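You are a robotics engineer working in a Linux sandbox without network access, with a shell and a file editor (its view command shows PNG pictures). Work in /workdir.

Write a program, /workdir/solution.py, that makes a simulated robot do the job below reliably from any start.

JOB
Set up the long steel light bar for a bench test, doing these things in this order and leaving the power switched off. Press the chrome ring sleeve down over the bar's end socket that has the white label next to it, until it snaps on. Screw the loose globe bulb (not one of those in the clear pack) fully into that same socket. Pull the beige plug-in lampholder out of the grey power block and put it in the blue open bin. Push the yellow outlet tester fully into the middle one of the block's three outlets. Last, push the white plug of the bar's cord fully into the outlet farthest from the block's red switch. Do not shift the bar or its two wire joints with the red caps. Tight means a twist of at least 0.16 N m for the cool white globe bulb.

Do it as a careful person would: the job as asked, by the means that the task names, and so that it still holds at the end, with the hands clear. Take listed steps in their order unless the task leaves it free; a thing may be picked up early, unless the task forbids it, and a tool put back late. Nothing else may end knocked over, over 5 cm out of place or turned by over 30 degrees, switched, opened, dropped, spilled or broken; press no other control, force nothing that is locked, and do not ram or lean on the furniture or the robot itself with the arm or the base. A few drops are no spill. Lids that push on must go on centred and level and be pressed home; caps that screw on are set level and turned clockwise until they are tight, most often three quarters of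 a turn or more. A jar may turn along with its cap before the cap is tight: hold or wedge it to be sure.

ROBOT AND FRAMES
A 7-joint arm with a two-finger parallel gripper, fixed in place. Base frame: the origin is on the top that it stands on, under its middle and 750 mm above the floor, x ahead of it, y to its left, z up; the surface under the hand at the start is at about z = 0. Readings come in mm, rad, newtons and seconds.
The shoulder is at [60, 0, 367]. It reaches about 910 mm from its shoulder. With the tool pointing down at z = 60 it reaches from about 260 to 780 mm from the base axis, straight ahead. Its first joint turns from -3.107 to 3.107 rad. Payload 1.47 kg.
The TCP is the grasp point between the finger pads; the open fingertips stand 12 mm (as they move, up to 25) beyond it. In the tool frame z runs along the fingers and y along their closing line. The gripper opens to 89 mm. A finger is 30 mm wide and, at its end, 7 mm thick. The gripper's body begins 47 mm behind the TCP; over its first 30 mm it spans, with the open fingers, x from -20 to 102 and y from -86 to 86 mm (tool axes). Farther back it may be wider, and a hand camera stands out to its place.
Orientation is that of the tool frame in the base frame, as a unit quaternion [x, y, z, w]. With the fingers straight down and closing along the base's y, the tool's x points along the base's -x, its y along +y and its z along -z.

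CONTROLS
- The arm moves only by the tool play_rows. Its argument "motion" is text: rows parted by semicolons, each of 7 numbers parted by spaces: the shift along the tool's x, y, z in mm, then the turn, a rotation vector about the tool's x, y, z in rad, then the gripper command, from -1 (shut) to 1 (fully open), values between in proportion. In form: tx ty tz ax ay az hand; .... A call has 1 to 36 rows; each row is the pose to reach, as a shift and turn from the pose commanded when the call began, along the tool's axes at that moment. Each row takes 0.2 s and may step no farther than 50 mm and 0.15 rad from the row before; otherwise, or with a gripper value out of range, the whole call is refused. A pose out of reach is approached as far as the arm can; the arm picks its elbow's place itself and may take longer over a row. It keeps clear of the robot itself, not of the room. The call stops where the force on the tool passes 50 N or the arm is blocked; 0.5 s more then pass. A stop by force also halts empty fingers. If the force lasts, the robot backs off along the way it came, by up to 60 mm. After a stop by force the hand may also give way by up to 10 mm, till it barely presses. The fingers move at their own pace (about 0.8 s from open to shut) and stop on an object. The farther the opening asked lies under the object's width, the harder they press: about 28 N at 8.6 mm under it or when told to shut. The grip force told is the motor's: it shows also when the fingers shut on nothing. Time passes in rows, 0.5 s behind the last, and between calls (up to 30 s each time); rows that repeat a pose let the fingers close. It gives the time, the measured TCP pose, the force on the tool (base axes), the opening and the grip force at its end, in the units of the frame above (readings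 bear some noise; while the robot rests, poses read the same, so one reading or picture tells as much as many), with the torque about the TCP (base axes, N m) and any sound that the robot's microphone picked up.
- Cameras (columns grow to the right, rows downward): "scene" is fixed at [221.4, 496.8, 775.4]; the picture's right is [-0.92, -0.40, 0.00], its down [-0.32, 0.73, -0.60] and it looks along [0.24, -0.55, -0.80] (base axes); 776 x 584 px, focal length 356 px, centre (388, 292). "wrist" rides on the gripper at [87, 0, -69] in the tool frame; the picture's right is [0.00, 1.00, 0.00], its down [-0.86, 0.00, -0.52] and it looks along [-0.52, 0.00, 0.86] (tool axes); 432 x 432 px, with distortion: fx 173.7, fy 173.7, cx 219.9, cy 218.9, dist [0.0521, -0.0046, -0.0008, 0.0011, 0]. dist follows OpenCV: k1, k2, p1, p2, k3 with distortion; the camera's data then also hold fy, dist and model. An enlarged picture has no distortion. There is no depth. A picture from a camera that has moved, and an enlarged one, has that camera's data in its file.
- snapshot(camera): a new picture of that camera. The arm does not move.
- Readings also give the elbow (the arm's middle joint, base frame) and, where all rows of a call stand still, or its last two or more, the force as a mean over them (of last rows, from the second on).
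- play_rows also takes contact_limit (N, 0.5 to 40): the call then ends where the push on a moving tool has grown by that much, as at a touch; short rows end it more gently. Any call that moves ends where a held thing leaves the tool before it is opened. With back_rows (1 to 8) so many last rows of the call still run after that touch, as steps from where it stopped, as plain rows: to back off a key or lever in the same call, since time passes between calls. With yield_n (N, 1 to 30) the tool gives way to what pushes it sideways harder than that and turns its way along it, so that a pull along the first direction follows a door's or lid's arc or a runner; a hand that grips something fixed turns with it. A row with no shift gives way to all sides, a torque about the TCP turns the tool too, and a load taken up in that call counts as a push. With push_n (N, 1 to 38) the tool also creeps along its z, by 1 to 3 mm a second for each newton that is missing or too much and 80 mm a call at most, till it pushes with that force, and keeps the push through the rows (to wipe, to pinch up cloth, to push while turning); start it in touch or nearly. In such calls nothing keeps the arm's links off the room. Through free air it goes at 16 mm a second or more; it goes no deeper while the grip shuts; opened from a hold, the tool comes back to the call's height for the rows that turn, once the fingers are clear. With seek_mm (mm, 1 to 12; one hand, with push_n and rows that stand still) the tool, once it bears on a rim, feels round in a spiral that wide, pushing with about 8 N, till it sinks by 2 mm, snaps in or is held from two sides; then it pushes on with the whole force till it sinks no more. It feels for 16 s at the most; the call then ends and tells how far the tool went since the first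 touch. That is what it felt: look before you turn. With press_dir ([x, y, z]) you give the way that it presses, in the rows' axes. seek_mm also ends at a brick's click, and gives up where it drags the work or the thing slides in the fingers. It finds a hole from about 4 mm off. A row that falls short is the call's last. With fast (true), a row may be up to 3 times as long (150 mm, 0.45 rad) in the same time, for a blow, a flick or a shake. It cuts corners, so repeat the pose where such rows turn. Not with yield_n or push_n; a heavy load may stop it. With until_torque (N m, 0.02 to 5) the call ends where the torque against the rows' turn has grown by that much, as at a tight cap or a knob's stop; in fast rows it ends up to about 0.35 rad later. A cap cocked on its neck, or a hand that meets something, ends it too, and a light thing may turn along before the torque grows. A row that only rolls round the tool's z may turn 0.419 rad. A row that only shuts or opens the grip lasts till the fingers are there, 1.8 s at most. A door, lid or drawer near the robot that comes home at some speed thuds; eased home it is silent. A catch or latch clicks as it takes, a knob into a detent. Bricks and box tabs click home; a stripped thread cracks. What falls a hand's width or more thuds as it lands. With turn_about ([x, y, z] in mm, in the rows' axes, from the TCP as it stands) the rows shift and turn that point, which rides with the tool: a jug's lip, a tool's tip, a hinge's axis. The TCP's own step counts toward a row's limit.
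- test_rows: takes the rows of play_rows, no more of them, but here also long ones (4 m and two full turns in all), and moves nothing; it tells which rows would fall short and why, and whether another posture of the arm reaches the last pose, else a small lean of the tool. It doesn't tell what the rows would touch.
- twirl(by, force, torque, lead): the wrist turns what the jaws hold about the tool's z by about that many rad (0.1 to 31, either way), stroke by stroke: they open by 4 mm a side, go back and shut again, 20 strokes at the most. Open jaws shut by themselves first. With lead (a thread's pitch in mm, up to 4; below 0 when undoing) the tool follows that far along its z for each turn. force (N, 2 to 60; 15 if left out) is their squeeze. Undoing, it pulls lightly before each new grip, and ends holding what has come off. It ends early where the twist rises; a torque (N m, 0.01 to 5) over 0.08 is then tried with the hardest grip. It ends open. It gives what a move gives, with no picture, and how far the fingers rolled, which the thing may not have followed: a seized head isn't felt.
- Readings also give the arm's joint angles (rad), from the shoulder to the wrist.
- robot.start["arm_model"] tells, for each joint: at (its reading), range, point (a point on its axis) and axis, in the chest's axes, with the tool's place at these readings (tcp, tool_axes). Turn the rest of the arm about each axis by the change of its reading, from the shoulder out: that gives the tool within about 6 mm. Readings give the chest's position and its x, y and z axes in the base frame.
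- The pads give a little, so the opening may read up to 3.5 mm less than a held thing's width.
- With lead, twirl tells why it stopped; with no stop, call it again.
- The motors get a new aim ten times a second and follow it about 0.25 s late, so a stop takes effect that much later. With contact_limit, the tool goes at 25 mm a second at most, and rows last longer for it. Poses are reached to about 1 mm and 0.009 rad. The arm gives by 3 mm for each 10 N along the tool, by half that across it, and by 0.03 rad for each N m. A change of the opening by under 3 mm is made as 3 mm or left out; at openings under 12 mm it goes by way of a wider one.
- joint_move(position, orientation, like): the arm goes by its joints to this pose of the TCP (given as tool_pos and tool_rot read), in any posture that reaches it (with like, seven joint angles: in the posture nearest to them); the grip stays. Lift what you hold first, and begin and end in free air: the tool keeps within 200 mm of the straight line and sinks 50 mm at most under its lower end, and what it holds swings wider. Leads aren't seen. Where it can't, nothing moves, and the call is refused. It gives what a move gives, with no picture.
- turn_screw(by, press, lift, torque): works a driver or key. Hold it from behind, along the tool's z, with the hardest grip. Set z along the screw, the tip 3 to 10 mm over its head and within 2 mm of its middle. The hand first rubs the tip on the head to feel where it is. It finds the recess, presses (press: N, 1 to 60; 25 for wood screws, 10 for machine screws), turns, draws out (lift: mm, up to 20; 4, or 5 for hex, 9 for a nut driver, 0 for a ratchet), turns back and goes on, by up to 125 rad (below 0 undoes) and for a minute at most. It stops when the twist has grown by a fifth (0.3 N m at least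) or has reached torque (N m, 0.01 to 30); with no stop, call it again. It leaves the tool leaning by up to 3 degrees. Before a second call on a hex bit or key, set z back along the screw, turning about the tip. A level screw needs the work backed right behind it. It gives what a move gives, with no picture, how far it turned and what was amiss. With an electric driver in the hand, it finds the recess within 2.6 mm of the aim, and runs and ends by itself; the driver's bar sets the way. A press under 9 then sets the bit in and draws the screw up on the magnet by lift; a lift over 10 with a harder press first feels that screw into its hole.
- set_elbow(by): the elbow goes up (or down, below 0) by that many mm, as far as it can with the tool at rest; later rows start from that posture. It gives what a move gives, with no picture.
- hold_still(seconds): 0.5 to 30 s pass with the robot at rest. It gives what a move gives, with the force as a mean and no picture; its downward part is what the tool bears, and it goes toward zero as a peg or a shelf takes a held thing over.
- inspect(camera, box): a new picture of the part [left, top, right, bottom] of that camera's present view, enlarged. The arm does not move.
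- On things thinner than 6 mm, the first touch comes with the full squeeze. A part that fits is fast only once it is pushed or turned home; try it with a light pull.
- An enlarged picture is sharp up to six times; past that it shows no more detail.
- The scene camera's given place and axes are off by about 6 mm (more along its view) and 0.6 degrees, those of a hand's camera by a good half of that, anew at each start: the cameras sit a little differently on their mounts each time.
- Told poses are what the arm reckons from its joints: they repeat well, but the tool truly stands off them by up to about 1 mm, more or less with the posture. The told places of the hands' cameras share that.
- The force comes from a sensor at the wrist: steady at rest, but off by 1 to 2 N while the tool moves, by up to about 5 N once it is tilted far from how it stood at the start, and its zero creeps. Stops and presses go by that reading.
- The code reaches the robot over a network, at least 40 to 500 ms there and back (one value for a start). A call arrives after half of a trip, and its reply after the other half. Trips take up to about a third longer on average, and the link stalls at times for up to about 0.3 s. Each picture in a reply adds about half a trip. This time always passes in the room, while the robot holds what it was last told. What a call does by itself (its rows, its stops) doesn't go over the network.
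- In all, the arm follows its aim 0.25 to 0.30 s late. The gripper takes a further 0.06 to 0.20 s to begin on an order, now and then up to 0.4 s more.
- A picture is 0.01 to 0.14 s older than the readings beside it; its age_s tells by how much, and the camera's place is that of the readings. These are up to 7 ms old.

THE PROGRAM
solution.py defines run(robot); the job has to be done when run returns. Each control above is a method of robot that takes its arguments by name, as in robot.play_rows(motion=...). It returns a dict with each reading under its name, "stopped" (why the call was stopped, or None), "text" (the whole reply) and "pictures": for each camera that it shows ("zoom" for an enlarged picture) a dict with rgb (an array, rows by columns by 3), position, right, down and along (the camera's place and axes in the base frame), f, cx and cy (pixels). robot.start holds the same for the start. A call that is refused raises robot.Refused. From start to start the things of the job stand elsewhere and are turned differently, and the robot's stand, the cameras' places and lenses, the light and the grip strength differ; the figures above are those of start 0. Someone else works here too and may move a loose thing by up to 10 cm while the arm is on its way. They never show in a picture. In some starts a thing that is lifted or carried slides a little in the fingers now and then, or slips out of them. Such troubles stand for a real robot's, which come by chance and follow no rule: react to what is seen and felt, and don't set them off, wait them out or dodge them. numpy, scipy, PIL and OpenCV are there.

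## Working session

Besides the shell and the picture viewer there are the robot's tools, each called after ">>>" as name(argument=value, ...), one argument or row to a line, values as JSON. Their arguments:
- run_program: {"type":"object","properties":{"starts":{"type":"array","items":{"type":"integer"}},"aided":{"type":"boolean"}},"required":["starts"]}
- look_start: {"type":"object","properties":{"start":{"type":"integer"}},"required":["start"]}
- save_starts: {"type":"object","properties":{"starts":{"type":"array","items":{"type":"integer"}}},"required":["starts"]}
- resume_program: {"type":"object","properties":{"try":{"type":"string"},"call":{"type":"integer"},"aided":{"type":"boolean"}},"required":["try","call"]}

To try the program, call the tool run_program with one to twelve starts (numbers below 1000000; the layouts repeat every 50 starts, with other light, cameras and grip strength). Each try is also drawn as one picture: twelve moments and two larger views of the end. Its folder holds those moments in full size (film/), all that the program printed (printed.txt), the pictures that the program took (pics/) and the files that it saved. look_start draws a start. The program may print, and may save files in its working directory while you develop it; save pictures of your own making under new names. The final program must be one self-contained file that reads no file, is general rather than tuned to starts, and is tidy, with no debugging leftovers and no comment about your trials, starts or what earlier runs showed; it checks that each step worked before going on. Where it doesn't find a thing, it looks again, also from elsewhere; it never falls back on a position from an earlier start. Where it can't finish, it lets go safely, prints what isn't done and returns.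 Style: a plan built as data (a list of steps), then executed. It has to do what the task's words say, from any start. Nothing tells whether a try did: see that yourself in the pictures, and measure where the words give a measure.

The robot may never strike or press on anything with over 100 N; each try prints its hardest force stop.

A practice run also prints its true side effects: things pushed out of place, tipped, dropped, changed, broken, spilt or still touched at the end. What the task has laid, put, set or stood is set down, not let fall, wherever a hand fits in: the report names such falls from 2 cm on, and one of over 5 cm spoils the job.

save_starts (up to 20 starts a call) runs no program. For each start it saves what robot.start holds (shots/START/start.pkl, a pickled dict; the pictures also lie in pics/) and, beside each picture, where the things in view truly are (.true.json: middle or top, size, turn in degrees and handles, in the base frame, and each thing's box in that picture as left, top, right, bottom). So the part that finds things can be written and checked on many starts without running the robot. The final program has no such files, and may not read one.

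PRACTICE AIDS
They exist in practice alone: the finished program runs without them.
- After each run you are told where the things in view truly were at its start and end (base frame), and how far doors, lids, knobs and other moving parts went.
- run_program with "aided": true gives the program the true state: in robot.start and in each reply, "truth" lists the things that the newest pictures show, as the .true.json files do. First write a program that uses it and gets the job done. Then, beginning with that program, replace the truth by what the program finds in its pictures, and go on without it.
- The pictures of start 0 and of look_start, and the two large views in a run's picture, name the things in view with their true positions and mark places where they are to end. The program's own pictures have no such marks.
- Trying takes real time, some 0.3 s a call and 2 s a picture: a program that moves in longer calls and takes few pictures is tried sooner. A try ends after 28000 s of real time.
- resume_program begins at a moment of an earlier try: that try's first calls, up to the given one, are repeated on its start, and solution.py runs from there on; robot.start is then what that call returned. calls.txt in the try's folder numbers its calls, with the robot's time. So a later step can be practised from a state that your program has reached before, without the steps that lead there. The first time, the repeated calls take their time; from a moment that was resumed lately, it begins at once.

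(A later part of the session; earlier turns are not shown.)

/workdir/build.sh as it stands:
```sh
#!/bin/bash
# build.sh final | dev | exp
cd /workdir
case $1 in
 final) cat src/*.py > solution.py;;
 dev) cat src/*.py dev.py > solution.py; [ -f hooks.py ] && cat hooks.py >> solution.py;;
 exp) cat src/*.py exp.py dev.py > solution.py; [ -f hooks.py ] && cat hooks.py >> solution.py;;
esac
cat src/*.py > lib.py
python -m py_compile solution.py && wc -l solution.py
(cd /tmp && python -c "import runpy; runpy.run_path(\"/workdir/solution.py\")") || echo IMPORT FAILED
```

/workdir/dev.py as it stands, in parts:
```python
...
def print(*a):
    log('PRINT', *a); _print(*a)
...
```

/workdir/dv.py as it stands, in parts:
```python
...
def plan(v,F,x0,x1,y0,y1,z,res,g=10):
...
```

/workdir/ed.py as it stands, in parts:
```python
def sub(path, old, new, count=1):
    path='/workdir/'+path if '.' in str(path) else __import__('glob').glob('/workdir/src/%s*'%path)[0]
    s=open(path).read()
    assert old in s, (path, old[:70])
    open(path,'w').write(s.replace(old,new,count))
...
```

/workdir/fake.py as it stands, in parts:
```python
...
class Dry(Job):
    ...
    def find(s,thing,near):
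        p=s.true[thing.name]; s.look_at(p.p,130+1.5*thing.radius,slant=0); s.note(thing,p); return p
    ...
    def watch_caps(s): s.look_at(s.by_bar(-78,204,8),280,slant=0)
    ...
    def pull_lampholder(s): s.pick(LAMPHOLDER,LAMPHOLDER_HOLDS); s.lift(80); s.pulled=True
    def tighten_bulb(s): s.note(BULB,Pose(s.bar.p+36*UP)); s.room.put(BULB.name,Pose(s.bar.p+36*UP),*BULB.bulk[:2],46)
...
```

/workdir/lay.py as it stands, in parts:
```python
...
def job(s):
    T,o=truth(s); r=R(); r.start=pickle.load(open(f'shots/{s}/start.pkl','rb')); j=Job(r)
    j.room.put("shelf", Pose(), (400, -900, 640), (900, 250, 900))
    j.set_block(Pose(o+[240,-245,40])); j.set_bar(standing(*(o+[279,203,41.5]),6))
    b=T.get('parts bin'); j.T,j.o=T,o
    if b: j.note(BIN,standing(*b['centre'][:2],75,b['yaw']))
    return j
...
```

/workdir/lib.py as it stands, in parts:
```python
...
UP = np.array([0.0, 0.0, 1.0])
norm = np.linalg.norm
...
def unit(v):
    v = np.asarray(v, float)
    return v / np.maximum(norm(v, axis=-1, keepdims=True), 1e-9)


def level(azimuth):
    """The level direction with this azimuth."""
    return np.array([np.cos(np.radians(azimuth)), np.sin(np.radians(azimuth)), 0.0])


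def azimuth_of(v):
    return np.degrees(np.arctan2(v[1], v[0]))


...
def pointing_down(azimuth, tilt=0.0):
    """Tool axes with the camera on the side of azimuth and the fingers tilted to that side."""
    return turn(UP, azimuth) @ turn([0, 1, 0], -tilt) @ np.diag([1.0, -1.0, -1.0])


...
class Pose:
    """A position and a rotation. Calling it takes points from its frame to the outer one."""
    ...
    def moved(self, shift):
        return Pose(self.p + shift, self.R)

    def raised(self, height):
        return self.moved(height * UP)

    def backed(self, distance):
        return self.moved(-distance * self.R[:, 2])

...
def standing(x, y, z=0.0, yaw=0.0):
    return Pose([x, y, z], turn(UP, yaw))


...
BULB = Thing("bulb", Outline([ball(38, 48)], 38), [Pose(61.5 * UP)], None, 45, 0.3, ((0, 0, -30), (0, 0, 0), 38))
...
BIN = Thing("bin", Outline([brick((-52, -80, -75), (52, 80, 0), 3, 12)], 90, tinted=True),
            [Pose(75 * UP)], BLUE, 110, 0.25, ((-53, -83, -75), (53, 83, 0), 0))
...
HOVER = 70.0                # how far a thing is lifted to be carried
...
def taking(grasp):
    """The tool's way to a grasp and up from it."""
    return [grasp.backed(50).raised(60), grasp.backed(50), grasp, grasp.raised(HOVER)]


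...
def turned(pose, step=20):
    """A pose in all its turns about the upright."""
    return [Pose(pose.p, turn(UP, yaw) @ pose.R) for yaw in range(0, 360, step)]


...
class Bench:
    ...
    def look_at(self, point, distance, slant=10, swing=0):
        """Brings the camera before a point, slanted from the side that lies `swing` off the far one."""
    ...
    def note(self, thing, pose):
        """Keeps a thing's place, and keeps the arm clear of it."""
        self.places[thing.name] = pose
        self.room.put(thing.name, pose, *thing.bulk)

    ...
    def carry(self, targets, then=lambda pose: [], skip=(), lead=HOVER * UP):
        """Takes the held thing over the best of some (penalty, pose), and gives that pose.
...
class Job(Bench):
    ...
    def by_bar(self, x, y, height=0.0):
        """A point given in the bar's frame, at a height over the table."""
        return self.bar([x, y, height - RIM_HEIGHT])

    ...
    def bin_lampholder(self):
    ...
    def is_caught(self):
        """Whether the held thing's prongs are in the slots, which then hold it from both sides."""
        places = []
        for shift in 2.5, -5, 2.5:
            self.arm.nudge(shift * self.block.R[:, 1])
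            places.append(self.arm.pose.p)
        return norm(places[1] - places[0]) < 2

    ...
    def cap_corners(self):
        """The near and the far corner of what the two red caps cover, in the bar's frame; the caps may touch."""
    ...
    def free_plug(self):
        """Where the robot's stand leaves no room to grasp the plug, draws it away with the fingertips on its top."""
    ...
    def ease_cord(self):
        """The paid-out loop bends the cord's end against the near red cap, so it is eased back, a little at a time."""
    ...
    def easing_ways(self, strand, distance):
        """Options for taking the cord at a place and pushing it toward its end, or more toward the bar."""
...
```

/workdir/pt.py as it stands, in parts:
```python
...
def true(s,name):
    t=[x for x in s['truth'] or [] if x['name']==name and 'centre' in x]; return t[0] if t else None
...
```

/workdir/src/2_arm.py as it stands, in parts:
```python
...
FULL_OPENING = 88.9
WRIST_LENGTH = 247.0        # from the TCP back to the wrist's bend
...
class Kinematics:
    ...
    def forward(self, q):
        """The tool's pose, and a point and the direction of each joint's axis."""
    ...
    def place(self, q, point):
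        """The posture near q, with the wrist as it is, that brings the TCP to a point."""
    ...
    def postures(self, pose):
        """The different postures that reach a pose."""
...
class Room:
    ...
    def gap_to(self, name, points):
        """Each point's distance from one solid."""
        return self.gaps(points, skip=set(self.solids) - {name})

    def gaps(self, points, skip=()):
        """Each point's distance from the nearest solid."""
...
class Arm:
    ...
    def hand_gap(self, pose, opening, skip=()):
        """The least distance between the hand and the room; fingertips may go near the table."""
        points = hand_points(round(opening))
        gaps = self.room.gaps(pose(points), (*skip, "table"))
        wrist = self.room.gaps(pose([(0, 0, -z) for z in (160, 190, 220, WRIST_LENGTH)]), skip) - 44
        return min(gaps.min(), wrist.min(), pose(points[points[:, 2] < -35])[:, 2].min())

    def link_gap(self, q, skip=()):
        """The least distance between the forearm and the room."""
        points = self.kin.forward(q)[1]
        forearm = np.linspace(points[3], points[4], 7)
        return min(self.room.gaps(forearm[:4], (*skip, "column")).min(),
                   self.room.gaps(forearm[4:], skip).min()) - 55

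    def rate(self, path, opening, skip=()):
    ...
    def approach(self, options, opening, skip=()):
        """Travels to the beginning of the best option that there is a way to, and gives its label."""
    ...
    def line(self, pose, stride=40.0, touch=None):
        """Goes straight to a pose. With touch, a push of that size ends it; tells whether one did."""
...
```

```bash
cd /workdir; cat src/5_bench.py
```

```text
# ---------------------------------------------------------------- looking, taking and laying down

HOVER = 70.0                # how far a thing is lifted to be carried
Hold = namedtuple("Hold", "pose width opening squeeze penalty")     # pose: the tool's, in the thing's frame

# Furniture and clutter as (low corner, high corner, rounding), from the table under the block's origin.
FURNITURE = {
    "wall": ((440, -2000, 0), (900, 2000, 2000), 0),
    "shelf": ((190, -2000, 640), (900, 60, 900), 0),
    "brackets": ((300, -2000, 470), (900, 0, 900), 0),
    "cabinet": ((-400, -1200, 0), (900, -420, 340), 0),
    "mirror": ((335, 205, 0), (900, 1000, 600), 0),
    "lamp": ((142, 801, 400), (142, 1100, 400), 100),
    "dish": ((265, 5, 0), (435, 75, 42), 0),
    "dish, across": ((315, -45, 0), (385, 125, 42), 0),
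    "dish, between": ((283, -27, 0), (417, 107, 42), 0),
    "pen": ((85, -90, 0), (105, 80, 19), 0),
    "screwdriver": ((85, -320, 0), (125, -140, 31), 0),
    "block": ((-31, -250, 0), (31, 79, BLOCK_TOP), 0),
}
LOOKOUTS = [(130, -200), (130, 50), (130, 300), (130, 550), (-130, 570), (-40, 300)]
SPARE_PLACES = [(180, 300), (190, 230), (110, 270), (120, 190), (200, 160), (230, 340), (110, 350), (190, 530)]


def round_holds(height, width, opening, squeeze=0.0, tilts=(0,)):
    """Holds from above for an upright round thing, with the TCP this far over its origin."""
    return [Hold(Pose(height * UP, pointing_down(azimuth, tilt)), width, opening, squeeze, abs(tilt) / 10)
            for tilt in tilts for azimuth in range(0, 360, 20)]


def flat_hold(angle, side, tips, width, opening, roll=0.0, penalty=0.0):
    """A hold across a thing's y, the fingers pointing at an angle from its x toward its z.

    tips is the (x, z) of the fingertips; side puts the camera on one side or the other.
    """
    R = turn([0, 1, 0], -angle)
    pose = Pose((tips[0], 0, tips[1]), axes_from(R[:, 0], side * R[:, 2])).backed(tip_length(width))
    return Hold(Pose(R=turn([1, 0, 0], roll)) @ pose, width, opening, 0.0, penalty)


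def taking(grasp):
    """The tool's way to a grasp and up from it."""
    return [grasp.backed(50).raised(60), grasp.backed(50), grasp, grasp.raised(HOVER)]


def leaving(grasp):
    return taking(grasp)[::-1]


def turned(pose, step=20):
    """A pose in all its turns about the upright."""
    return [Pose(pose.p, turn(UP, yaw) @ pose.R) for yaw in range(0, 360, step)]


def rest_of(thing, pose):
    """Which of its rests a thing is in."""
    return max(thing.rests, key=lambda rest: rest.R[2] @ pose.R[2])


class Bench:
    """The robot at the bench: what it has found there, and how it handles loose things."""

    def __init__(self, robot):
        self.arm = Arm(robot)
        self.eye, self.room = Eye(self.arm), self.arm.room
        self.block = self.floor = self.bar = None
        self.places = {}        # where each loose thing was last seen
        self.laid = []          # the poses that things have been laid down in
        self.missed = []        # the grasps that have failed since the last good one
        self.load = None        # the thing in the hand,
        self.hold = None        # how it was taken,
        self.held = None        # and its pose in the tool frame

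    # Looking

    def go(self, poses):
        """Travels to the best of some (penalty, pose) that the arm finds a way to."""
        self.arm.approach([(cost, [[pose]], pose) for cost, pose in poses], self.arm.width)

    def overlook(self, azimuth):
        """Brings the hand high over the table, at about this azimuth."""
        below = self.arm.kin.shoulder * (1, 1, 0)
        self.go([(abs(aside) / 15 + out / 60 + lower / 60,
                  Pose(below + (334 + out) * level(azimuth + aside) + (311 - lower) * UP,
                       pointing_down(azimuth + aside, 15)))
                 for aside in (0, 10, -10, 20, -20) for out in (0, 60) for lower in (0, 40, 80, 120)])

    def look_at(self, point, distance, slant=10, swing=0):
        """Brings the camera before a point, slanted from the side that lies `swing` off the far one."""
        if not self.load and self.arm.opening < 50:
            self.arm.grip(60)
        azimuth = azimuth_of(point - self.arm.kin.shoulder) + swing
        self.go([(abs(aside) / 60 + abs(over) / 15 + farther / 30,
                  self.eye.pose_to_see(point, distance + farther, azimuth + aside, slant + over))
                 for aside in range(-150, 181, 30) for over in (0, 10, 20, 30, -15, -30, -45) for farther in (0, 60)])

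    def views_of(self, point, distance, radius, slant=10):
        """Enlarged views of a point, for as long as more are asked for: from above, then from two sides."""
        for more, swing in (0, 0), (15, 90), (15, -90):
            with suppress(OutOfReach):
                self.look_at(point, distance, slant + more, swing)
                yield self.eye.zoom(point, radius)

    def lookouts(self, start, height):
        """Brings the camera over a point and then over all the table; yields each point that it looks at."""
        points = sorted((self.floor([x, y, 0]) for x, y in LOOKOUTS), key=lambda point: norm(point - start))
        for point in [start, *points]:
            with suppress(OutOfReach):
                self.look_at(np.r_[point[:2], height], 300)
                yield np.r_[point[:2], height]

    def on_bench(self, point):
        x, y, _ = self.floor.local(point)
        return -330 < x < 320 and -420 < y < 720 and self.room.gap_to("stand", point) > 0

    def note(self, thing, pose):
        """Keeps a thing's place, and keeps the arm clear of it."""
        self.places[thing.name] = pose
        self.room.put(thing.name, pose, *thing.bulk)

    def forget(self, thing):
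        del self.places[thing.name]
        self.room.remove(thing.name)

    def find(self, thing, near):
        """Where a loose thing lies: sought where it was last seen, or near a point, then everywhere."""
        last = self.places.get(thing.name)
        if last and (pose := self.examine(thing, last.p)):
            return pose
        for centre in self.lookouts(near if last is None else last.p, thing.rests[0].p[2]):
            views = [self.eye.zoom(centre, 140)] if thing.colour is BRASS else [self.eye.wide()]
            for match in search(thing, views, centre, 280, self.on_bench)[:2]:
                if match.score > 0.6 * thing.least and (pose := self.examine(thing, match.pose.p)):
                    return pose
        raise Trouble(f"the {thing.name} is not to be found")

    def examine(self, thing, point):
        """A close look from above at what may be the thing; gives its pose or None."""
        for _ in range(2):
            try:
                self.look_at(point, 130 + 1.5 * thing.radius, slant=0)
            except OutOfReach:
                break
            view = self.eye.zoom(point, thing.radius + 25)
            best = best_of(search(thing, [view], point, 20, self.on_bench))
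            if thing is TESTER and best.score > thing.least and (best.score < 0.6 or best.pose.p[2] > 20):
                best = self.study(thing, best.pose.p, view)
            if best.score < thing.least:
                break
            if norm((best.pose.p - point)[:2]) < 22:
                self.note(thing, best.pose)
                return best.pose
            point = best.pose.p
        return None

    def study(self, thing, point, view):
        """Adds views from two sides, for a thing that may stand on end or have fallen onto something."""
        views, point = [view], np.r_[point[:2], 35]
        for swing in 45, -45:
            with suppress(OutOfReach):
                self.look_at(point, 220, 35, swing)
                views.append(self.eye.zoom(point, thing.radius + 35))
        resting = best_of(search(thing, views, point, 20, self.on_bench))
        if resting.score > 0.5:
            return resting
        anyhow = search_anyhow(thing, views, point)
        return anyhow if anyhow.score > 1.2 * resting.score else resting

    def track(self, thing, pose):
        """The thing's exact pose if it still lies about there; else None."""
        twist = 0 if thing.colour is None else 8
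        view = self.eye.zoom(pose.p, thing.radius + 5)
        best = fit(thing.outline, [view], pose, (4, 4, 0, 0, 0, twist), 1.5, keep=2)[0]
        if best.score < 0.75 * thing.least or thing is TESTER and not label_fits(view, best.pose):
            return None
        self.note(thing, best.pose)
        return best.pose

    def stands_in(self, thing, seat):
        """Whether a thing that was let go or lost over a seat is seen to stand in it."""
        last = self.places.get(thing.name)
        if self.load or last is None or norm((last.p - seat.p)[:2]) > 25:
            return False
        self.look_at(seat.p, 190, slant=30)
        view = self.eye.zoom(seat.p, thing.radius + 15)
        best = fit(thing.outline, [view], seat.raised(7), (3, 3, 9, 0, 0, 0), 1.5)[0]
        if best.score < (1.2 if thing is TESTER else 0.7) * thing.least:
            return False
        self.note(thing, best.pose)
        return True

    # Taking

    def pick(self, thing, holds, then=lambda grasp: [], skip=()):
        """Goes to a thing at its noted place and shuts the fingers on it, in the best of some holds.

        `then` gives the poses that the tool has to reach after the lift.
        """
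        arm, pose = self.arm, self.places[thing.name]
        options = [(hold.penalty, [taking(pose @ hold.pose) + then(pose @ hold.pose)], hold) for hold in holds
                   if sum(map((pose @ hold.pose).is_like, self.missed)) < 2]
        self.hold = hold = arm.approach(options, holds[0].opening, [thing.name, *skip])
        self.missed = [*self.missed[-11:], pose @ hold.pose]
        arm.grip(hold.opening)
        for stop in 0, 1:
            arm.line(taking(pose @ hold.pose)[stop])
            pose = self.track(thing, pose)
            if pose is None:
                raise Moved(f"the {thing.name} is no longer where it was")
        way = taking(pose @ hold.pose)
        arm.settle(way[1])
        if arm.line(way[2], stride=8, touch=5) and norm(arm.pose.p - way[2].p) > (7 if thing is PLUG else 3):
            arm.line(way[1])
            raise Moved(f"the fingers met something on the way to the {thing.name}")
        if abs(arm.grip(hold.squeeze) - hold.width) > 4:
            arm.grip(hold.opening)
            arm.line(way[1])
            raise Moved(f"the fingers did not shut on the {thing.name}")
        self.missed.clear()
        self.room.remove(thing.name)
        self.load, self.hold = thing, hold._replace(width=arm.width)
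        self.held = hold.pose.inverse().moved((pose.p - (arm.pose @ hold.pose.inverse()).p) @ arm.pose.R * (1, 0, 1))

    def still_held(self):
        """Tells whether the thing is still in the hand; if not, notes where it was lost."""
        if self.load and self.arm.width < self.hold.width - 4:
            below = (self.arm.pose @ self.held).p * (1, 1, 0)
            self.places[self.load.name], self.load = self.load.rests[0].moved(below), None
        return self.load is not None

    def check_hold(self):
        name = self.load.name
        if not self.still_held():
            raise Trouble(f"the {name} slipped out of the fingers")

    def lift(self, height=HOVER):
        self.arm.line(self.arm.pose.raised(height), stride=20)
        self.check_hold()

    def follow_slide(self):
        """Looks at the held thing, and takes into account how it has slid in the fingers."""
        thing, tool = self.load, self.arm.pose
        view = self.eye.zoom(tool(self.held.p), thing.radius + 5)
        view.clear[:] = 1       # what lies between the fingers is never hidden by them
        upright = axes_from(-UP, np.cross(UP, tool.R[:, 1]))
        across, tilt = (0, 0) if thing.colour is None else (12, 15)     # a round outline tells neither
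        still, straight, tipped = (
            fit(thing.outline, [view], tool @ self.held, (aside, 1, down, 0, tip, 0), 1.5, axes=upright, keep=8)[0]
            for aside, down, tip in ((0, 2, 0), (across, 12, 0), (across, 12, tilt)))
        best = tipped if tipped.score > 1.15 * straight.score else straight
        if best.score < 0.8 * thing.least:
            raise BadHold(f"the {thing.name} does not sit well in the fingers")
        if thing is not TESTER and best.score < 1.35 * still.score:     # only its outline shows a slight slide
            return
        now = tool.inverse() @ best.pose
        now.p[1] = self.held.p[1]
        if best is tipped or norm(now.p - self.held.p) > 2:
            self.held = now

    # Laying down

    def tool_for(self, pose):
        """The tool's pose that puts the held thing in this pose."""
        return pose @ self.held.inverse()

    def tow(self, way):
        """Takes the held thing along straight lines through some poses of the tool."""
        for pose in way:
            stopped = self.arm.line(pose, stride=15)
            self.check_hold()
            if stopped:
                raise Trouble(f"the {self.load.name} is caught on something")

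    def carry(self, targets, then=lambda pose: [], skip=(), lead=HOVER * UP):
        """Takes the held thing over the best of some (penalty, pose), and gives that pose.

        It stops short of that pose by `lead`. `then` gives further ways of the tool that have
        to be open with the thing there.
        """
        options = [(cost, [[self.tool_for(pose).moved(lead), *leaving(self.tool_for(pose))[1:]], *then(pose)], pose)
                   for cost, pose in targets]
        try:
            return self.arm.approach(options, self.hold.opening, skip)
        finally:
            self.check_hold()

    def line_up(self, pose, height):
        """Holds the thing exactly this far over a pose."""
        self.arm.line(self.tool_for(pose).raised(height + 10), stride=20, touch=4)
        self.check_hold()
        self.follow_slide()
        self.arm.settle(self.tool_for(pose).raised(height))

    def touch_down(self, pose, force=2.5, beyond=10):
        """Lowers the thing till it bears; gives how far over the pose that is."""
        tool = self.tool_for(pose)
        self.arm.line(tool.raised(-beyond), stride=2, touch=force)
        self.check_hold()
        return self.arm.pose.p[2] - tool.p[2]

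    def slide_over(self, pose):
        """Brings the thing over a pose at its present height."""
        tool = self.tool_for(pose)
        self.arm.settle(Pose(np.r_[tool.p[:2], self.arm.pose.p[2]], tool.R))

    def sink_into(self, seat, play):
        """Lowers the thing onto a round seat, and tries a little aside for as long as it bears on the rim."""
        lowest = np.inf
        rings = [size * play * level(azimuth) for size in (1, 0.5, 2) for azimuth in range(0, 720, 144)]
        for shift in [0, *rings]:
            self.slide_over(seat.moved(shift))
            height = self.touch_down(seat.moved(shift), force=3)
            if height < 5:
                return
            if height < lowest - 3:
                seat, lowest = seat.moved(shift), height
            self.arm.nudge(5 * UP)
        raise BadHold(f"the {self.load.name} keeps catching on the socket's rim")

    def let_go(self):
        """Opens the fingers and draws them back and up; gives the pose that the thing was left in."""
        arm, pose = self.arm, self.arm.pose @ self.held
        arm.grip(self.hold.opening)
        self.note(self.load, pose)
        self.load = None
        for stop in leaving(arm.pose)[2:]:
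            arm.line(stop, stride=25)
        return pose

    def set_down(self, pose):
        """Lowers the held thing to a pose on the table and leaves it there."""
        thing = self.load
        self.arm.line(self.tool_for(pose).raised(20), stride=20, touch=4)
        self.check_hold()
        self.touch_down(pose)
        self.laid.append(pose)
        left = self.let_go()
        self.note(thing, Pose(np.r_[left.p[:2], pose.p[2]], pose.R))

    def wear(self, pose):
        """A penalty for laying a thing as it has been laid before, which did not get it further."""
        return 2 * sum(map(pose.is_like, self.laid))

    def spare_poses(self, rest):
        """Poses in a rest on the free part of the table, as (penalty, pose)."""
        places = [self.floor([x, y, 0]) for x, y in SPARE_PLACES]
        free = [place for place in places if self.room.gaps(place[None], skip=["table"])[0] > 55]
        return [(i / 5 + self.wear(pose), pose)
                for i, place in enumerate(free) for pose in turned(rest.moved(place), 30)]

    def lay(self, rest, next_holds=()):
        """Sets the held thing down on a free place, so that one can take it in the next hold."""
        def retaking(pose):
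            return [taking(pose @ hold.pose) for hold in next_holds[:1]]

        self.set_down(self.carry(self.spare_poses(rest), retaking))
```

```bash
cd /workdir; rm -f hooks.py; ./build.sh dev; cat > t62.py <<'E'
from off import *
j=job('103',4); a=j.arm; k=a.kin
az=azimuth_of(j.bar.p-k.shoulder)
print(j.bar.p, j.bar.yaw, j.block.p, k.shoulder, list(j.room.solids))
for z in (230,180,130,100,70,45):
    p=Pose(np.r_[j.bar.p[:2],z],pointing_down(az))
    for q in k.postures(p):
        P=k.forward(q)[1]; fore=np.linspace(P[3],P[4],7)
        print(z,q,'elbow',P[3].round(),'wrist',P[4].round(),{n:round(float(j.room.gap_to(n,fore).min()-55)) for n in ('column','right post','left post','stand')}, 'col per pt', (j.room.gap_to('column',fore)-55).round(), 'hand %.0f'%a.hand_gap(p,66,['socket','bar']))
E
python t62.py; cat fake2.py lay.py | head -120
```

```text
2143 solution.py
[230.63 152.6   41.5 ] 6.8436625529515 [ 190.91 -295.45   40.63] [ 60.   -0.1 367. ] ['table', 'column', 'stand', 'left post', 'right post', 'shelf', 'wall', 'brackets', 'cabinet', 'mirror', 'lamp', 'dish', 'dish, across', 'dish, between', 'pen', 'screwdriver', 'block', 'lampholder', 'bar', 'socket', 'other sockets', 'bin', 'tester', 'bulb']
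230 [ 0.73 -0.79 -0.    2.98 -0.    0.96 -0.  ] elbow [ -68. -115.  610.] wrist [174. 102. 477.] {'column': 7, 'right post': -18, 'left post': 152, 'stand': 324} col per pt [149.  99.  55.  22.   7.  17.  48.] hand 103
180 [ 0.73 -0.63 -0.    3.06 -0.    0.72 -0.  ] elbow [-37. -87. 635.] wrist [174. 102. 427.] {'column': -10, 'right post': 22, 'left post': 153, 'stand': 274} col per pt [146.  94.  47.   9. -10.  -1.  31.] hand 83
130 [ 0.73 -0.37 -0.    3.09 -0.    0.41 -0.  ] elbow [ 18. -37. 659.] wrist [174. 102. 377.] {'column': -14, 'right post': 96, 'left post': 152, 'stand': 224} col per pt [143.  91.  44.   5. -14.  -4.  28.] hand 57
100 [ 0.73 -0.16 -0.    3.09 -0.    0.22  0.  ] elbow [ 63.   3. 665.] wrist [174. 102. 347.] {'column': -8, 'right post': 156, 'left post': 152, 'stand': 195} col per pt [143.  92.  45.   9.  -8.   3.  28.] hand 53
100 [ 1.01  0.23 -0.35  2.58 -2.92 -0.36  2.87] elbow [136.  87. 641.] wrist [299. 186. 347.] {'column': 105, 'right post': 267, 'left post': 170, 'stand': 241} col per pt [145. 119. 105. 105. 120. 146. 178.] hand 53
100 [ 0.45  0.23  0.35  2.58  2.92 -0.36 -2.87] elbow [155.  66. 641.] wrist [271. 217. 347.] {'column': 105, 'right post': 266, 'left post': 195, 'stand': 227} col per pt [145. 119. 105. 105. 120. 146. 178.] hand 53
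70 [ 0.73  0.05 -0.    3.07 -0.    0.03  0.  ] elbow [110.  44. 657.] wrist [174. 102. 317.] {'column': 4, 'right post': 218, 'left post': 164, 'stand': 165} col per pt [144.  94.  50.  17.   4.  14.  28.] hand 50
70 [ 0.89  0.32 -0.25  2.58 -2.83 -0.26  2.76] elbow [160. 102. 628.] wrist [302. 178. 317.] {'column': 108, 'right post': 294, 'left post': 188, 'stand': 219} col per pt [147. 121. 108. 109. 124. 149. 176.] hand 50
70 [ 0.57  0.32  0.25  2.58  2.83 -0.26 -2.76] elbow [172.  88. 629.] wrist [264. 221. 317.] {'column': 108, 'right post': 293, 'left post': 204, 'stand': 197} col per pt [147. 121. 108. 109. 124. 149. 176.] hand 50
45 [ 0.73  0.23 -0.    3.03 -0.   -0.12 -0.  ] elbow [147.  78. 641.] wrist [174. 102. 291.] {'column': 16, 'right post': 269, 'left post': 183, 'stand': 140} col per pt [145.  98.  56.  27.  16.  22.  28.] hand 39
45 [ 0.79  0.41 -0.17  2.56 -2.77 -0.19  2.68] elbow [182. 110. 615.] wrist [304. 173. 292.] {'column': 111, 'right post': 316, 'left post': 208, 'stand': 201} col per pt [148. 124. 111. 113. 129. 151. 174.] hand 39
45 [ 0.67  0.41  0.17  2.56  2.77 -0.19 -2.68] elbow [183. 109. 615.] wrist [259. 223. 292.] {'column': 111, 'right post': 316, 'left post': 209, 'stand': 173} col per pt [148. 124. 111. 113. 129. 151. 174.] hand 39
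import fake,sys
from fake import *
_truth=fake.truth
def one(a):
    s,sx,sy,bx,by=a
    def truth(s_):
        T,o=_truth(s_); n=np.array([sx,sy,0.]); T={k:{**v,'centre':np.array(v['centre'])+n-o} if 'centre' in v else v for k,v in T.items()}; return T,n
    fake.truth=truth
    def prep(j): j.set_bar(j.bar.moved((bx,by,0)))
    return str(a)+dry(s,prep=prep)
if __name__=='__main__':
    from multiprocessing import Pool
    A=[(4,0,400,4,1),(4,0,400,-3,5),(2,0,400,5,-5),(4,0,450,0,0),(4,0,350,0,0),(4,-50,400,0,0),(4,-50,350,0,0),(4,-50,450,0,0),(0,-50,-50,0,0),(0,0,100,0,0),(0,0,-100,0,0),(0,50,0,0,0),(0,50,50,0,0),(0,-50,100,0,0),(0,-100,0,0,0),(0,0,300,0,0),(0,0,150,0,0),(0,50,-50,0,0)]
    with Pool() as P:
        for r in P.imap(one,A): print(r,flush=True)
import glob,json,pickle,numpy as np
from lib import *
np.set_printoptions(precision=1,suppress=True,linewidth=200)
class R: Refused=RuntimeError
def truth(s):
    T={}
    for f in glob.glob(f'shots/{s}/pics/*.true.json'):
        j=json.load(open(f)); j=j if isinstance(j,list) else j.get('things',j)
        for t in j:
            if 'centre' in t: T[t['name']]=t
    ref={'fourth lampholder':(279,203),'middle bench outlet':(240,-245),'voltage pen':(335,-250),'mounting crossbar':(375,210),'vanity light bar':(257,419)}
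    d=[np.array(T[k]['centre'][:2])-v for k,v in ref.items() if k in T]
    return T,np.r_[(np.median(d,axis=0)/5).round()*5,0]
def job(s):
    T,o=truth(s); r=R(); r.start=pickle.load(open(f'shots/{s}/start.pkl','rb')); j=Job(r)
    j.room.put("shelf", Pose(), (400, -900, 640), (900, 250, 900))
    j.set_block(Pose(o+[240,-245,40])); j.set_bar(standing(*(o+[279,203,41.5]),6))
    b=T.get('parts bin'); j.T,j.o=T,o
    if b: j.note(BIN,standing(*b['centre'][:2],75,b['yaw']))
    return j
if __name__=='__main__':
    for s in range(35):
        T,o=truth(s); b=T.get('parts bin')
        print((s,*(np.array(b['centre'][:2])-o[:2]-[240,-245]).astype(int).tolist(),int(b['yaw'])%180) if b else s,end=' ')
```

```bash
cd /workdir; ls runs/104*/ runs/104*/film | head -40; cat runs/104*/log.txt | tail -40 | cut -c1-220
```

```text
runs/104_start38/:
calls.txt
film
film.png
log.txt
pics
printed.txt
shots.pkl
solution.py
states.pkl

runs/104_start38/film:
00_0s.png
01_12s.png
02_17s.png
03_28s.png
04_39s.png
05_51s.png
06_56s.png
07_73s.png
08_87s.png
09_98s.png
10_105s.png
11_112s.png
STEP 4 press the sleeve onto the labelled socket after call 55
#56 play_ _exp>grip t92 [387.7  -1.  161.9] F [-0.3 -0.6 -0.1] M [0.1, -0.05, 0.01] w 65.9 q [0.04, -0.22, -0.05, 2.91, -0.04, 0.26, 0.02] 
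PRINT 0 there is no way to reach it
PRINT 90 there is no way to reach it
#57 joint _exp>go>approach>travel t95 [326.7  99.2 252. ] F [-0.7 -0.4 -0.5] M [0.06, -0.11, 0.0] w 65.9 q [0.3, -0.66, 0.06, 2.86, 0.06, 0.84, 1.52] 
#58 joint _exp>go>approach>travel t98 [230.3 152.8 229.7] F [-0.3 -0.3 -0.3] M [0.05, -0.03, 0.0] w 65.9 q [0.48, -0.82, 0.29, 2.97, 0.25, 0.98, 2.95] 
#59 test_rows every row is in reach
#60 play_ _exp>line t100 [230.7 152.9 180.1] F [-1.1 -0.1 -0.2] M [0.02, -0.15, -0.01] w 65.9 q [0.34, -0.68, 0.52, 3.04, 0.46, 0.78, 2.83] 
#61 play_ _exp>line t101 [230.6 152.9 129.8] F [-0.4 -0.4 -0.1] M [0.06, -0.06, -0.01] w 65.9 q [0.32, -0.4, 0.59, 3.07, 0.51, 0.46, 2.82] 
#62 play_ _exp>line t102 [231.1 153.   99.8] F [-0.5 -0.4 -0.1] M [0.06, -0.08, 0.0] w 65.9 q [0.25, -0.18, 0.65, 3.07, 0.46, 0.24, 2.85] 
#63 play_ _exp>line t104 [231.2 152.5  75. ] F [-0.4 -0.2  0. ] M [0.02, -0.06, -0.01] w 65.9 q [0.48, 0.01, 0.26, 3.07, 0.07, 0.06, 3.08] 
#64 play_ _exp>line t106 [233.4 151.7 230.6] F [-0.6  0.  -0.1] M [0.0, -0.08, 0.0] w 65.9 q [0.4, -0.82, 0.35, 2.96, 0.32, 1.0, 2.87] 
PRINT 270 there is no way to reach it
PRINT 130 there is no way to reach it
#65 joint _exp>go>approach>travel t109 [250.6 161.2 153.6] F [-0.6 -0.5 -0.4] M [0.08, -0.09, 0.0] w 65.9 q [0.57, -0.41, 0.17, 3.02, 0.15, 0.53, 1.44] 
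#66 joint _exp>go>approach>travel t112 [230.4 152.3  75.2] F [-0.6 -0.3  0. ] M [0.05, -0.08, 0.0] w 65.9 q [0.73, 0.01, 0.01, 3.08, 0.04, 0.05, -0.04] 
PRINT The job is done.
CPU 0.21830896
```

```bash
cd /workdir; cat fake.py; diff src_v6/2_arm.py src/2_arm.py; cat src/4_things.py | sed -n 1,150p
```

```text
# dry run of the planning with a kinematic robot and perfect sight
import sys,time,traceback,lib
from lay import *
from lib import *
class Fake:
    class Refused(Exception): pass
    def __init__(s,start):
        s.start=start; s.kin=Kinematics(start); s.q=np.array(start['joint angles']); s.pose=s.kin.forward(s.q)[0]; s.w=88.9; s.n=0; s.job=None; s.top=0
    def reply(s,stopped=None,text=''):
        s.n+=1
        if s.job and s.job.load is PLUG: s.top=max(s.top,s.pose.p[2])
        return {'tool_pos':s.pose.p.copy(),'tool_rot':Rotation.from_matrix(s.pose.R).as_quat(),'joint angles':s.q.copy(),'gripper_width':s.w,'contact_force':np.zeros(3),'moment':np.zeros(3),'text':text,'stopped':stopped,'finger_force':0}
    def joint_move(s,position,orientation,like):
        s.pose=Pose(position,Rotation.from_quat(orientation).as_matrix()); s.q=np.array(like); return s.reply()
    def play_rows(s,motion,**o):
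        base=s.job.arm.aim
        for row in motion.split(';'):
            r=np.array(row.split(),float); p=base@Pose(r[:3],Rotation.from_rotvec(r[3:6]).as_matrix())
            q=s.kin.solve(p,s.q)
            if q is None: return s.reply(text='out of reach')
            s.q,s.pose=q,p
        w=(r[6]+1)/2*88.9; j=s.job
        s.w=max(w,j.hold.width) if j.hold and w<j.hold.width and (j.load or j.closing) else w
        return s.reply()
class Dry(Job):
    closing=False
    def __init__(s,robot):
        super().__init__(robot); robot.job=s; s.true={}; s.picks=0
    def find(s,thing,near):
        p=s.true[thing.name]; s.look_at(p.p,130+1.5*thing.radius,slant=0); s.note(thing,p); return p
    def track(s, thing, pose, share=1): return pose
    def follow_slide(s): pass
    def watch_caps(s): s.look_at(s.by_bar(-78,204,8),280,slant=0)
    def find_socket(s): s.look_at(s.bar.p,190)
    def stands_in(s,*a): return False
    def pick(s,*a,**k):
        s.closing=True
        try: super().pick(*a,**k); s.picks+=1
        finally: s.closing=False
    def touch_down(s,pose,force=0,beyond=0): s.arm.line(s.tool_for(pose)); return 0
    def set_down(s,pose):
        t=s.load; super().set_down(pose); s.true[t.name]=s.places[t.name]
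        if t is PLUG: s.true[t.name]=Pose(pose.p,turn(UP,pose.yaw+s.spring))
    def sink_into(s,seat,play): s.touch_down(seat); s.arm.sounds='snap'
    def start_in_outlet(s,ins):
        seat=s.block@ins.seat; s.line_up(seat,ins.prongs+6); s.touch_down(seat.raised(8)); s.let_go(); s.arm.listen()
    def loop_end(s):
        s.look_at(s.by_bar(-145,320),280,slant=0); return 0
    def pay_out(s,far):
        s.loop_end(); s.look_at(s.by_bar(-245,115),280,slant=0)
        S=[(-182,92,35),(-194,117,30),(-203,142,22),(-208,167,14),(-202,192,-16)] if far==350 else [(-321,62,15),(-325,88,-8),(-316,113,-17),(-302,138,-29),(-282,163,-34),(-260,189,-36)]
        o=[w for x,y,yaw in S if s.room.gap_to('stand',s.by_bar(x,y))>25 for w in s.cord_ways(standing(*s.by_bar(x,y),yaw),200)]
        g,way=s.arm.approach(o,36); s.arm.grip(36)
        for p in [g,*way,way[-1].raised(100)]: s.arm.line(p)
    def pull_lampholder(s): s.pick(LAMPHOLDER,LAMPHOLDER_HOLDS); s.lift(80); s.pulled=True
    def tighten_bulb(s): s.note(BULB,Pose(s.bar.p+36*UP)); s.room.put(BULB.name,Pose(s.bar.p+36*UP),*BULB.bulk[:2],46)
def press(s,most): s.sounds='snap'
lib.Arm.press=press
_line=lib.Arm.line
lib.Arm.line=lambda s,pose,stride=40,touch=None: _line(s,pose,40) or stride==2
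def make(s):
    T,o=truth(s); start=pickle.load(open(f'shots/{s}/start.pkl','rb')); j=Dry(Fake(start))
    j.room.put("shelf", Pose(), (400, -900, 640), (900, 250, 900))
    j.set_block(Pose(o+[240,-245,40])); j.set_bar(standing(*(o+[279,203,41.5]),6)); j.o=o; j.spring=0
    b=T.get('parts bin') or dict(centre=o+[466,-420,0],yaw=180)
    j.true=dict(bin=standing(*b['centre'][:2],75,b['yaw']),sleeve=Pose(o+[447,277,22]),bulb=Pose(o+[440,50,61.5]),tester=standing(*(o+[328,-91,13.5]),163),plug=standing(*(o+[71,320,8]),-1))
    for t in BIN,BULB,TESTER: j.note(t,j.true[t.name])
    j.overlook(0); return j
def dry(s,steps=range(3,16),prep=None):
    j=make(s); out=[]; t0=time.time()
    if prep: prep(j)
    plan=build_plan(j)
    for i in steps:
        t=time.time(); n=j.picks
        if i==10: j.spring=-15
        try: plan[i].action(); out.append('%d:%s%s'%(i,'p%d'%(j.picks-n) if i in (7,12) else '',' %ds'%(time.time()-t) if time.time()-t>12 else ''))
        except Trouble as e:
            out.append('FAIL %d %s %s'%(i,e,[f.name for f in traceback.extract_tb(e.__traceback__)][1:5])); break
    return '%s %s top%d %s'%(s,j.o[:2].astype(int).tolist(),j.arm.robot.top,' '.join(x for x in out if not x.endswith(':')))
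if __name__=='__main__':
    from multiprocessing import Pool
    with Pool() as P:
        for r in P.imap(dry,[int(a) for a in sys.argv[1:]] or range(35)): print(r,flush=True)
7c7,8
< ELBOW_RANGE = 0.82, 3.06    # rad; it jams where stretched straight, and the arm meets itself where folded
---
> ELBOW_STRETCHED = 0.82      # rad; it jams where it is straighter
> ELBOW_FOLDED = 3.03         # rad; beyond this the arm comes close to itself
36c37
<         self.low[3], self.high[3] = ELBOW_RANGE
---
>         self.low[3] = ELBOW_STRETCHED
98c99
<         """Grows toward the joints' ends, with a swung-out elbow and with the wrist bent backward."""
---
>         """Grows toward the joints' ends, with a swung-out or folded elbow and with the wrist bent backward."""
100c101
<         room[3] += 0.25
---
>         room[3] = min(q[3] - ELBOW_STRETCHED, ELBOW_FOLDED - q[3]) + 0.27
102c103
<                 + 4 * np.clip(-q[5], 0, 0.6))
---
>                 + 4 * np.clip(-q[5], 0, 0.6) + 3 * (q[3] > ELBOW_FOLDED))


# ---------------------------------------------------------------- the things
# Block: origin on the middle outlet's face, y away from the red switch, earth holes toward -x.
# Bar: origin in the rim of the labelled socket, y along the bar, the label toward -x.
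# Tester and plug: x along the prongs, which lie side by side along y; the earth pin is toward z.
# Sleeve and lampholder: origin in the upper rim. Bulb: in the globe's middle. Bin: in its rim.

BLOCK_TOP = 40.0
OUTLET_PITCH = 50.0
SWITCH = np.array([0.0, -147.0, 0.0])
RIM_HEIGHT = 41.5

# Bounds of log(red / green) and log(green / blue), of a patch's area, and the gap that it bridges.
Colour = namedtuple("Colour", "low high least most gap")
RED = Colour((0.45, -0.3), (3, 0.4), 100, 1500, 0)
YELLOW = Colour((0.02, 0.3), (0.55, 3), 150, 5000, 6)
BLUE = Colour((-3, -3), (-0.05, -0.2), 4000, 50000, 4)
BRASS = Colour((0.0, 0.13), (0.4, 3), 3, 300, 7)

# rests: the ways it can lie on the table; radius: its size; least: the score that proves it is there;
# bulk: the corners and rounding of a box that holds it; spot: the middle of its coloured part;
# check: tells whether a view's colours bear out a pose.
Thing = namedtuple("Thing", "name outline rests colour radius least bulk spot check",
                   defaults=[np.zeros(3), lambda view, pose: True])


def outlet(y):
    return [*rectangle((0, y, 0), 18, 18, 4, corner=6), ring((-11.5, y, 0), 2.4, 8),
            *(part for side in (1, -1) for part in rectangle((0, y + side * 6.35, 0), 3.75, 1.1, 2))]


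def blades(root, tip, z, half, spacing):
    return [brick((root, y - half, z - 3.2), (tip, y + half, z + 3.2), 0.3, spacing) for y in (-6.35, 6.35)]


def lying(roll, height):
    return Pose(height * UP, turn([1, 0, 0], roll))


def label_fits(view, pose):
    """Whether the tester's broad side that faces the camera is label or yellow, as the pose has it.

    Blue there is some other thing in the way, which tells nothing.
    """
    for side in 1, -1:
        points = pose(grid((-20, -8, 4), (-8, 0, 8), [13.5 * side]))
        if unit(view.camera.p - points[4]) @ pose.R[:, 2] * side > 0.25:
            warmth = view.warmth(points)
            return warmth < -0.2 or (warmth > 0.17) == (side < 0)
    return True


def prongs_fit(view, pose):
    return view.shows(BRASS, pose(grid(range(12, 24, 2), (-6.35, 6.35), [0])))


OUTLETS = Outline([*outlet(0), *outlet(OUTLET_PITCH)], 50)
BLOCK_FROM_SWITCH = Outline([*rectangle(-SWITCH, 18, 18, 3, corner=5),
                             *rectangle(-SWITCH + (0, OUTLET_PITCH, 0), 18, 18, 3, corner=5),
                             *rectangle(-SWITCH + (0, -85, 0), 31, 164, 8, corner=4)], 200)
SOCKET = Outline([ring((0, 0, 0), 17.3, 20), ring((0, 0, 0), 14.5, 32)], 17)
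BAR = Outline([ring((0, 0, 0), 14.5, 14), ring((0, 145, 0), 15, 8),
               *rectangle((-28.3, 39.5, 2 - RIM_HEIGHT), 14.2, 25, 6),
               segment((-50, -23.5, 2 - RIM_HEIGHT), (50, -23.5, 2 - RIM_HEIGHT), 6),
               *(segment((x, -23, -30), (x, 130, -30), 6) for x in (-53, 53))], 90)

SLEEVE = Thing("sleeve", Outline([ring((0, 0, 0), 24.2, 40), ring((0, 0, -21), 24, 14)], 25),
               [Pose(22 * UP)], None, 30, 0.3, ((-24, -24, -22), (24, 24, 0), 0))
BULB = Thing("bulb", Outline([ball(38, 48)], 38), [Pose(61.5 * UP)], None, 45, 0.3, ((0, 0, -30), (0, 0, 0), 38))
LAMPHOLDER = Thing("lampholder", Outline([ring((0, 0, 0), 17.3, 24), ring((0, 0, 0), 14, 24)], 17),
                   [Pose(81 * UP)], None, 25, 0.25, ((-18, -18, -57), (18, 18, 0), 0))
BIN = Thing("bin", Outline([brick((-52, -80, -75), (52, 80, 0), 3, 12)], 90, tinted=True),
            [Pose(75 * UP)], BLUE, 110, 0.25, ((-53, -83, -75), (53, 83, 0), 0))

LABEL_UP, LABEL_DOWN = lying(0, 13.5), lying(180, 13.5)
ON_ONE_SIDE, ON_OTHER_SIDE = lying(90, 15.5), lying(-90, 15.5)
ON_ITS_END, LEANING_BACK, LEANING_OVER = (Pose(37 * UP, turn([0, 1, 0], -pitch)) for pitch in (90, 75, 105))
TESTER = Thing("tester", Outline(
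    [brick((-33, -15.5, -13.5), (17.5, 15.5, 13.5), 2.5, 3), *rectangle((-7.6, 0, 13.5), 18.1, 13, 6),
     *blades(17.5, 33.5, -2.5, 0.75, 3), brick((15.5, -2.05, 6.95), (36, 2.05, 11.05), 2.05, 2)],
    30, core=((-32, -14.5, -12.5), (16.5, 14.5, 12.5)), tinted=True),
    [LABEL_UP, LABEL_DOWN, ON_ITS_END, LEANING_BACK, LEANING_OVER, ON_ONE_SIDE, ON_OTHER_SIDE],
    YELLOW, 45, 0.3, ((-36, -16, -14), (36, 16, 14), 0), np.array([-7.7, 0, 0]), label_fits)
PLUG = Thing("plug", Outline(
    [*blades(9, 24, 0, 0.6, 2), brick((-9.5, -11.7, -7.5), (7, 11.7, 7.5), 2, 4),
     brick((-25, -7.5, -5), (-11, 7.5, 5), 2, 4),
     *(segment((x, -y, z), (x, y, z), 6)
       for x, y, z in ((8.5, 10, 7.5), (6.6, 10, 7.5), (-9.5, 7, 6.5), (-23.5, 6, 3))),
     *(segment((-7, y, 6), (5, y, 6), 4) for y in (-10.2, 10.2))], 22, core=((-9, -10.5, -6), (8.5, 10.5, 6))),
    [lying(0, 8)], BRASS, 35, 0.27, ((-25, -14, -8), (25, 14, 8), 0), np.array([17.0, 0, 0]), prongs_fit)
CORD = Outline([brick((-3, -25, -1), (3, 25, 5), 2.6, 3)], 25)


def search(thing, views, centre, span, allowed):
    """The matches of a thing that rests on the table within span of centre: one for each place, best first."""
    pixel = norm(views[0].camera.p - centre) / views[0].focal[0]
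    step = np.clip(2 * pixel, thing.radius / 12, thing.radius / 7)
    refit = partial(fit, thing.outline, views, step=step, finest=step / 12, pivot=thing.spot)
    matches = []
    for rest in thing.rests:
        middle = Pose(np.r_[centre[:2], rest.p[2]], rest.R)
        if thing.colour is None:
            matches += refit(middle, (span, span, 0, 0, 0, 0), keep=8)
            continue
        seeds = views[0].patches(thing.colour, middle(thing.spot), span + thing.radius)
        for seed in list(filter(allowed, seeds))[:6]:
            found = refit(Pose(seed - rest.R @ thing.spot, rest.R), (thing.radius / 3, thing.radius / 3, 0, 0, 0, 180))
            reverse = Pose(found[0].pose(thing.spot), turn(UP, 180) @ found[0].pose.R) @ Pose(-thing.spot)
            matches += found + refit(reverse, (step, step, 0, 0, 0, 5), keep=1)
    matches = sorted(borne_out(thing, views, matches), key=lambda match: -match.score)
    return [match for i, match in enumerate(matches) if allowed(match.pose.p)
            and all(norm(match.pose.p - better.pose.p) > thing.radius for better in matches[:i])]


def borne_out(thing, views, matches):
    return [match for match in matches if all(thing.check(view, match.pose) for view in views)]


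def search_anyhow(thing, views, centre):
    """The best match of a coloured thing that may lie in any way near centre, from views of several sides."""
    sights = [(view.camera.p, unit(patch - view.camera.p))
              for view in views for patch in view.patches(thing.colour, centre, 80)[:1]]
    if len(sights) < 2:
        return best_of([])
    across = np.array([np.eye(3) - np.outer(way, way) for _, way in sights])
    middle = np.linalg.solve(across.sum(axis=0), sum(plane @ eye for plane, (eye, _) in zip(across, sights)))
    refit = partial(fit, thing.outline, views, pivot=thing.spot)
    rough = refit(Pose(middle - thing.spot), (0, 0, 0, 180, 180, 180), 7, 7, keep=8)
    best = best_of(refit(match.pose, (4, 4, 4, 7, 7, 7), 4, 1, keep=1)[0] for match in rough).pose
    likes = [best @ Pose(thing.spot, turn(UP, yaw) @ turn([1, 0, 0], roll)) @ Pose(-thing.spot)
             for yaw, roll in grid((0, 180), range(0, 360, 90))]
    matches = [refit(like, (2, 2, 2, 3, 3, 3), 2, 0.25, keep=1)[0] for like in likes if like([36, 0, 0])[2] > 0]
    return best_of(borne_out(thing, views, matches))


def search_block(views):
    """The block, sought round every red patch that could be its switch."""
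    matches = [match for view in views for seed in view.patches(RED, np.r_[view.camera.p[:2], BLOCK_TOP], 450)
               for match in fit(BLOCK_FROM_SWITCH, [view], Pose(seed), (10, 10, 0, 0, 0, 180), 6, 0.5, keep=2)]
    best = best_of(matches)
    return Match(best.pose and best.pose @ Pose(-SWITCH), best.score)


def search_bar(view, allowed):
    """The bar's labelled end, sought round everything that looks like a socket."""
    below = Pose(np.r_[view.camera.p[:2], RIM_HEIGHT])
    sockets = fit(SOCKET, [view], below, (340, 340, 0, 0, 0, 0), 5, 1, keep=10)
    return best_of([match for socket in sockets if allowed(socket.pose.p)
                    for match in fit(BAR, [view], socket.pose, (3, 3, 0, 0, 0, 180), 4, 0.5, keep=2)])
```

View /workdir/runs/104_start38/film/09_98s.png

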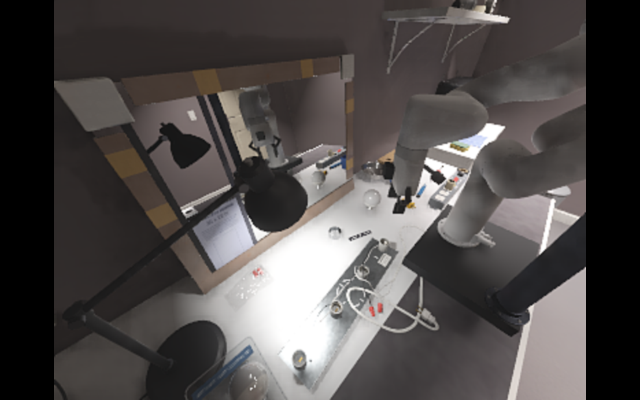

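```bash
cd /workdir; cat ed.py; python - <<'E'
from ed import *
sub(2,'''        return min(self.room.gaps(forearm[:4], (*skip, "column")).min(),
                   self.room.gaps(forearm[4:], skip).min()) - 55
''','''        return min(self.room.gaps(forearm, (*skip, "column")).min() - 55,
                   self.room.gap_to("column", forearm[4:]).min() - 30)
''')
sub(5,'''    """The tool's way to a grasp and up from it."""
    return [grasp.backed(50).raised(60), grasp.backed(50), grasp, grasp.raised(HOVER)]
''','''    """The tool's way to a grasp and up from it. Close to the robot it begins farther out, to spare the elbow."""
    near = grasp.backed(50)
    wrist = near.backed(WRIST_LENGTH).p * (1, 1, 0)
    return [near.raised(60).moved(np.clip(300 - norm(wrist), 0, 30) * unit(wrist)), near, grasp, grasp.raised(HOVER)]
''')
E
./build.sh dev
python - <<'E'
import re
s=open('fake.py').read()
s=s.replace("    def watch_caps(s): s.look_at(s.by_bar(-78,204,8),280,slant=0)\n","    def cap_corners(s): s.look_at(s.by_bar(-78,204,8),280,slant=0); return np.zeros((2,2))\n    def is_caught(s): return True\n    def free_plug(s): s.true['plug']=s.true['plug'].moved(max(0,82-s.room.gap_to('stand',s.true['plug'].p))*level(azimuth_of(s.true['plug'].p)))\n    def ease_cord(s):\n        S=[(-215,140,0),(-205,165,-10),(-195,190,-20)]\n        o=[w for x,y,yaw in S if s.room.gap_to('stand',s.by_bar(x,y))>25 for w in s.easing_ways(standing(*s.by_bar(x,y),yaw),30)]\n        s.arm.approach(o,36)\n")
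s=s.replace("steps=range(3,16)","steps=range(4,19)").replace("if i==10: j.spring","if i==11: j.spring").replace("i in (7,12)","i in (8,13,15)")
s=s.replace("except Trouble as e:\n            out.append('FAIL %d %s %s'%(i,e,[f.name for f in traceback.extract_tb(e.__traceback__)][1:5])); break","except Trouble as e:\n            out.append('FAIL %d %s %s'%(i,e,[f.name for f in traceback.extract_tb(e.__traceback__)][1:5]))\n            if plan[i].needed: break")
s=s.replace("    def pull_lampholder(s)","    def bin_lampholder(s):\n        place=s.find(BIN,None); s.pull_lampholder(); s.carry([(0,Pose(place.p-25*UP,pointing_down(place.yaw+f))@s.held) for f in (0,180,15,195)],skip=[BIN.name]); s.load=None\n    def pull_lampholder(s)")
s=s.replace("    def tighten_bulb(s): s.note","    def tighten_bulb(s):\n        s.note(BULB,Pose(s.bar.p+44*UP)); g=s.arm.approach([(0,[taking(g)],g) for g in turned(Pose(s.bar.p+49*UP,pointing_down(0)))],FULL_OPENING,[BULB.name]); s.arm.line(g); s.arm.line(g.raised(80)); s.note")
open('fake.py','w').write(s)
s=open('fake2.py').read()
s=re.sub(r"A=\[.*\]","A=eval(sys.argv[1])",s)
open('fake2.py','w').write(s)
E
time python fake2.py "[(0,-50,-50,0,0),(0,-50,-50,-5,-5),(0,-50,-50,5,5),(0,0,-50,0,0),(0,-50,0,0,0),(0,0,0,0,0),(4,0,400,0,0),(4,-50,400,0,0)]"
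```

```text
def sub(path, old, new, count=1):
    path='/workdir/'+path if '.' in str(path) else __import__('glob').glob('/workdir/src/%s*'%path)[0]
    s=open(path).read()
    assert old in s, (path, old[:70])
    open(path,'w').write(s.replace(old,new,count))
def between(path, a, b, new):
    path='/workdir/'+path if '.' in str(path) else __import__('glob').glob('/workdir/src/%s*'%path)[0]
    s=open(path).read(); i=s.index(a); j=s.index(b,i) if b else len(s)
    open(path,'w').write(s[:i]+new+s[j:])
2145 solution.py
(0, -50, -50, 0, 0)0 [-50, -50] top122 8:p4 13:p1 15:p1
(0, -50, -50, -5, -5)0 [-50, -50] top122 8:p4 13:p1 15:p1
(0, -50, -50, 5, 5)0 [-50, -50] top122 8:p4 13:p1 15:p1
(0, 0, -50, 0, 0)0 [0, -50] top122 8:p4 13:p1 15:p1
(0, -50, 0, 0, 0)0 [-50, 0] top122 8:p4 13:p1 15:p1
(0, 0, 0, 0, 0)0 [0, 0] top122 8:p4 13:p1 15:p1
(4, 0, 400, 0, 0)4 [0, 400] top110 8:p3 13:p1 15:p1
(4, -50, 400, 0, 0)4 [-50, 400] top110 8:p3 13:p1 15:p1
real	0m47.861s
user	1m32.358s
sys	0m0.074s
```

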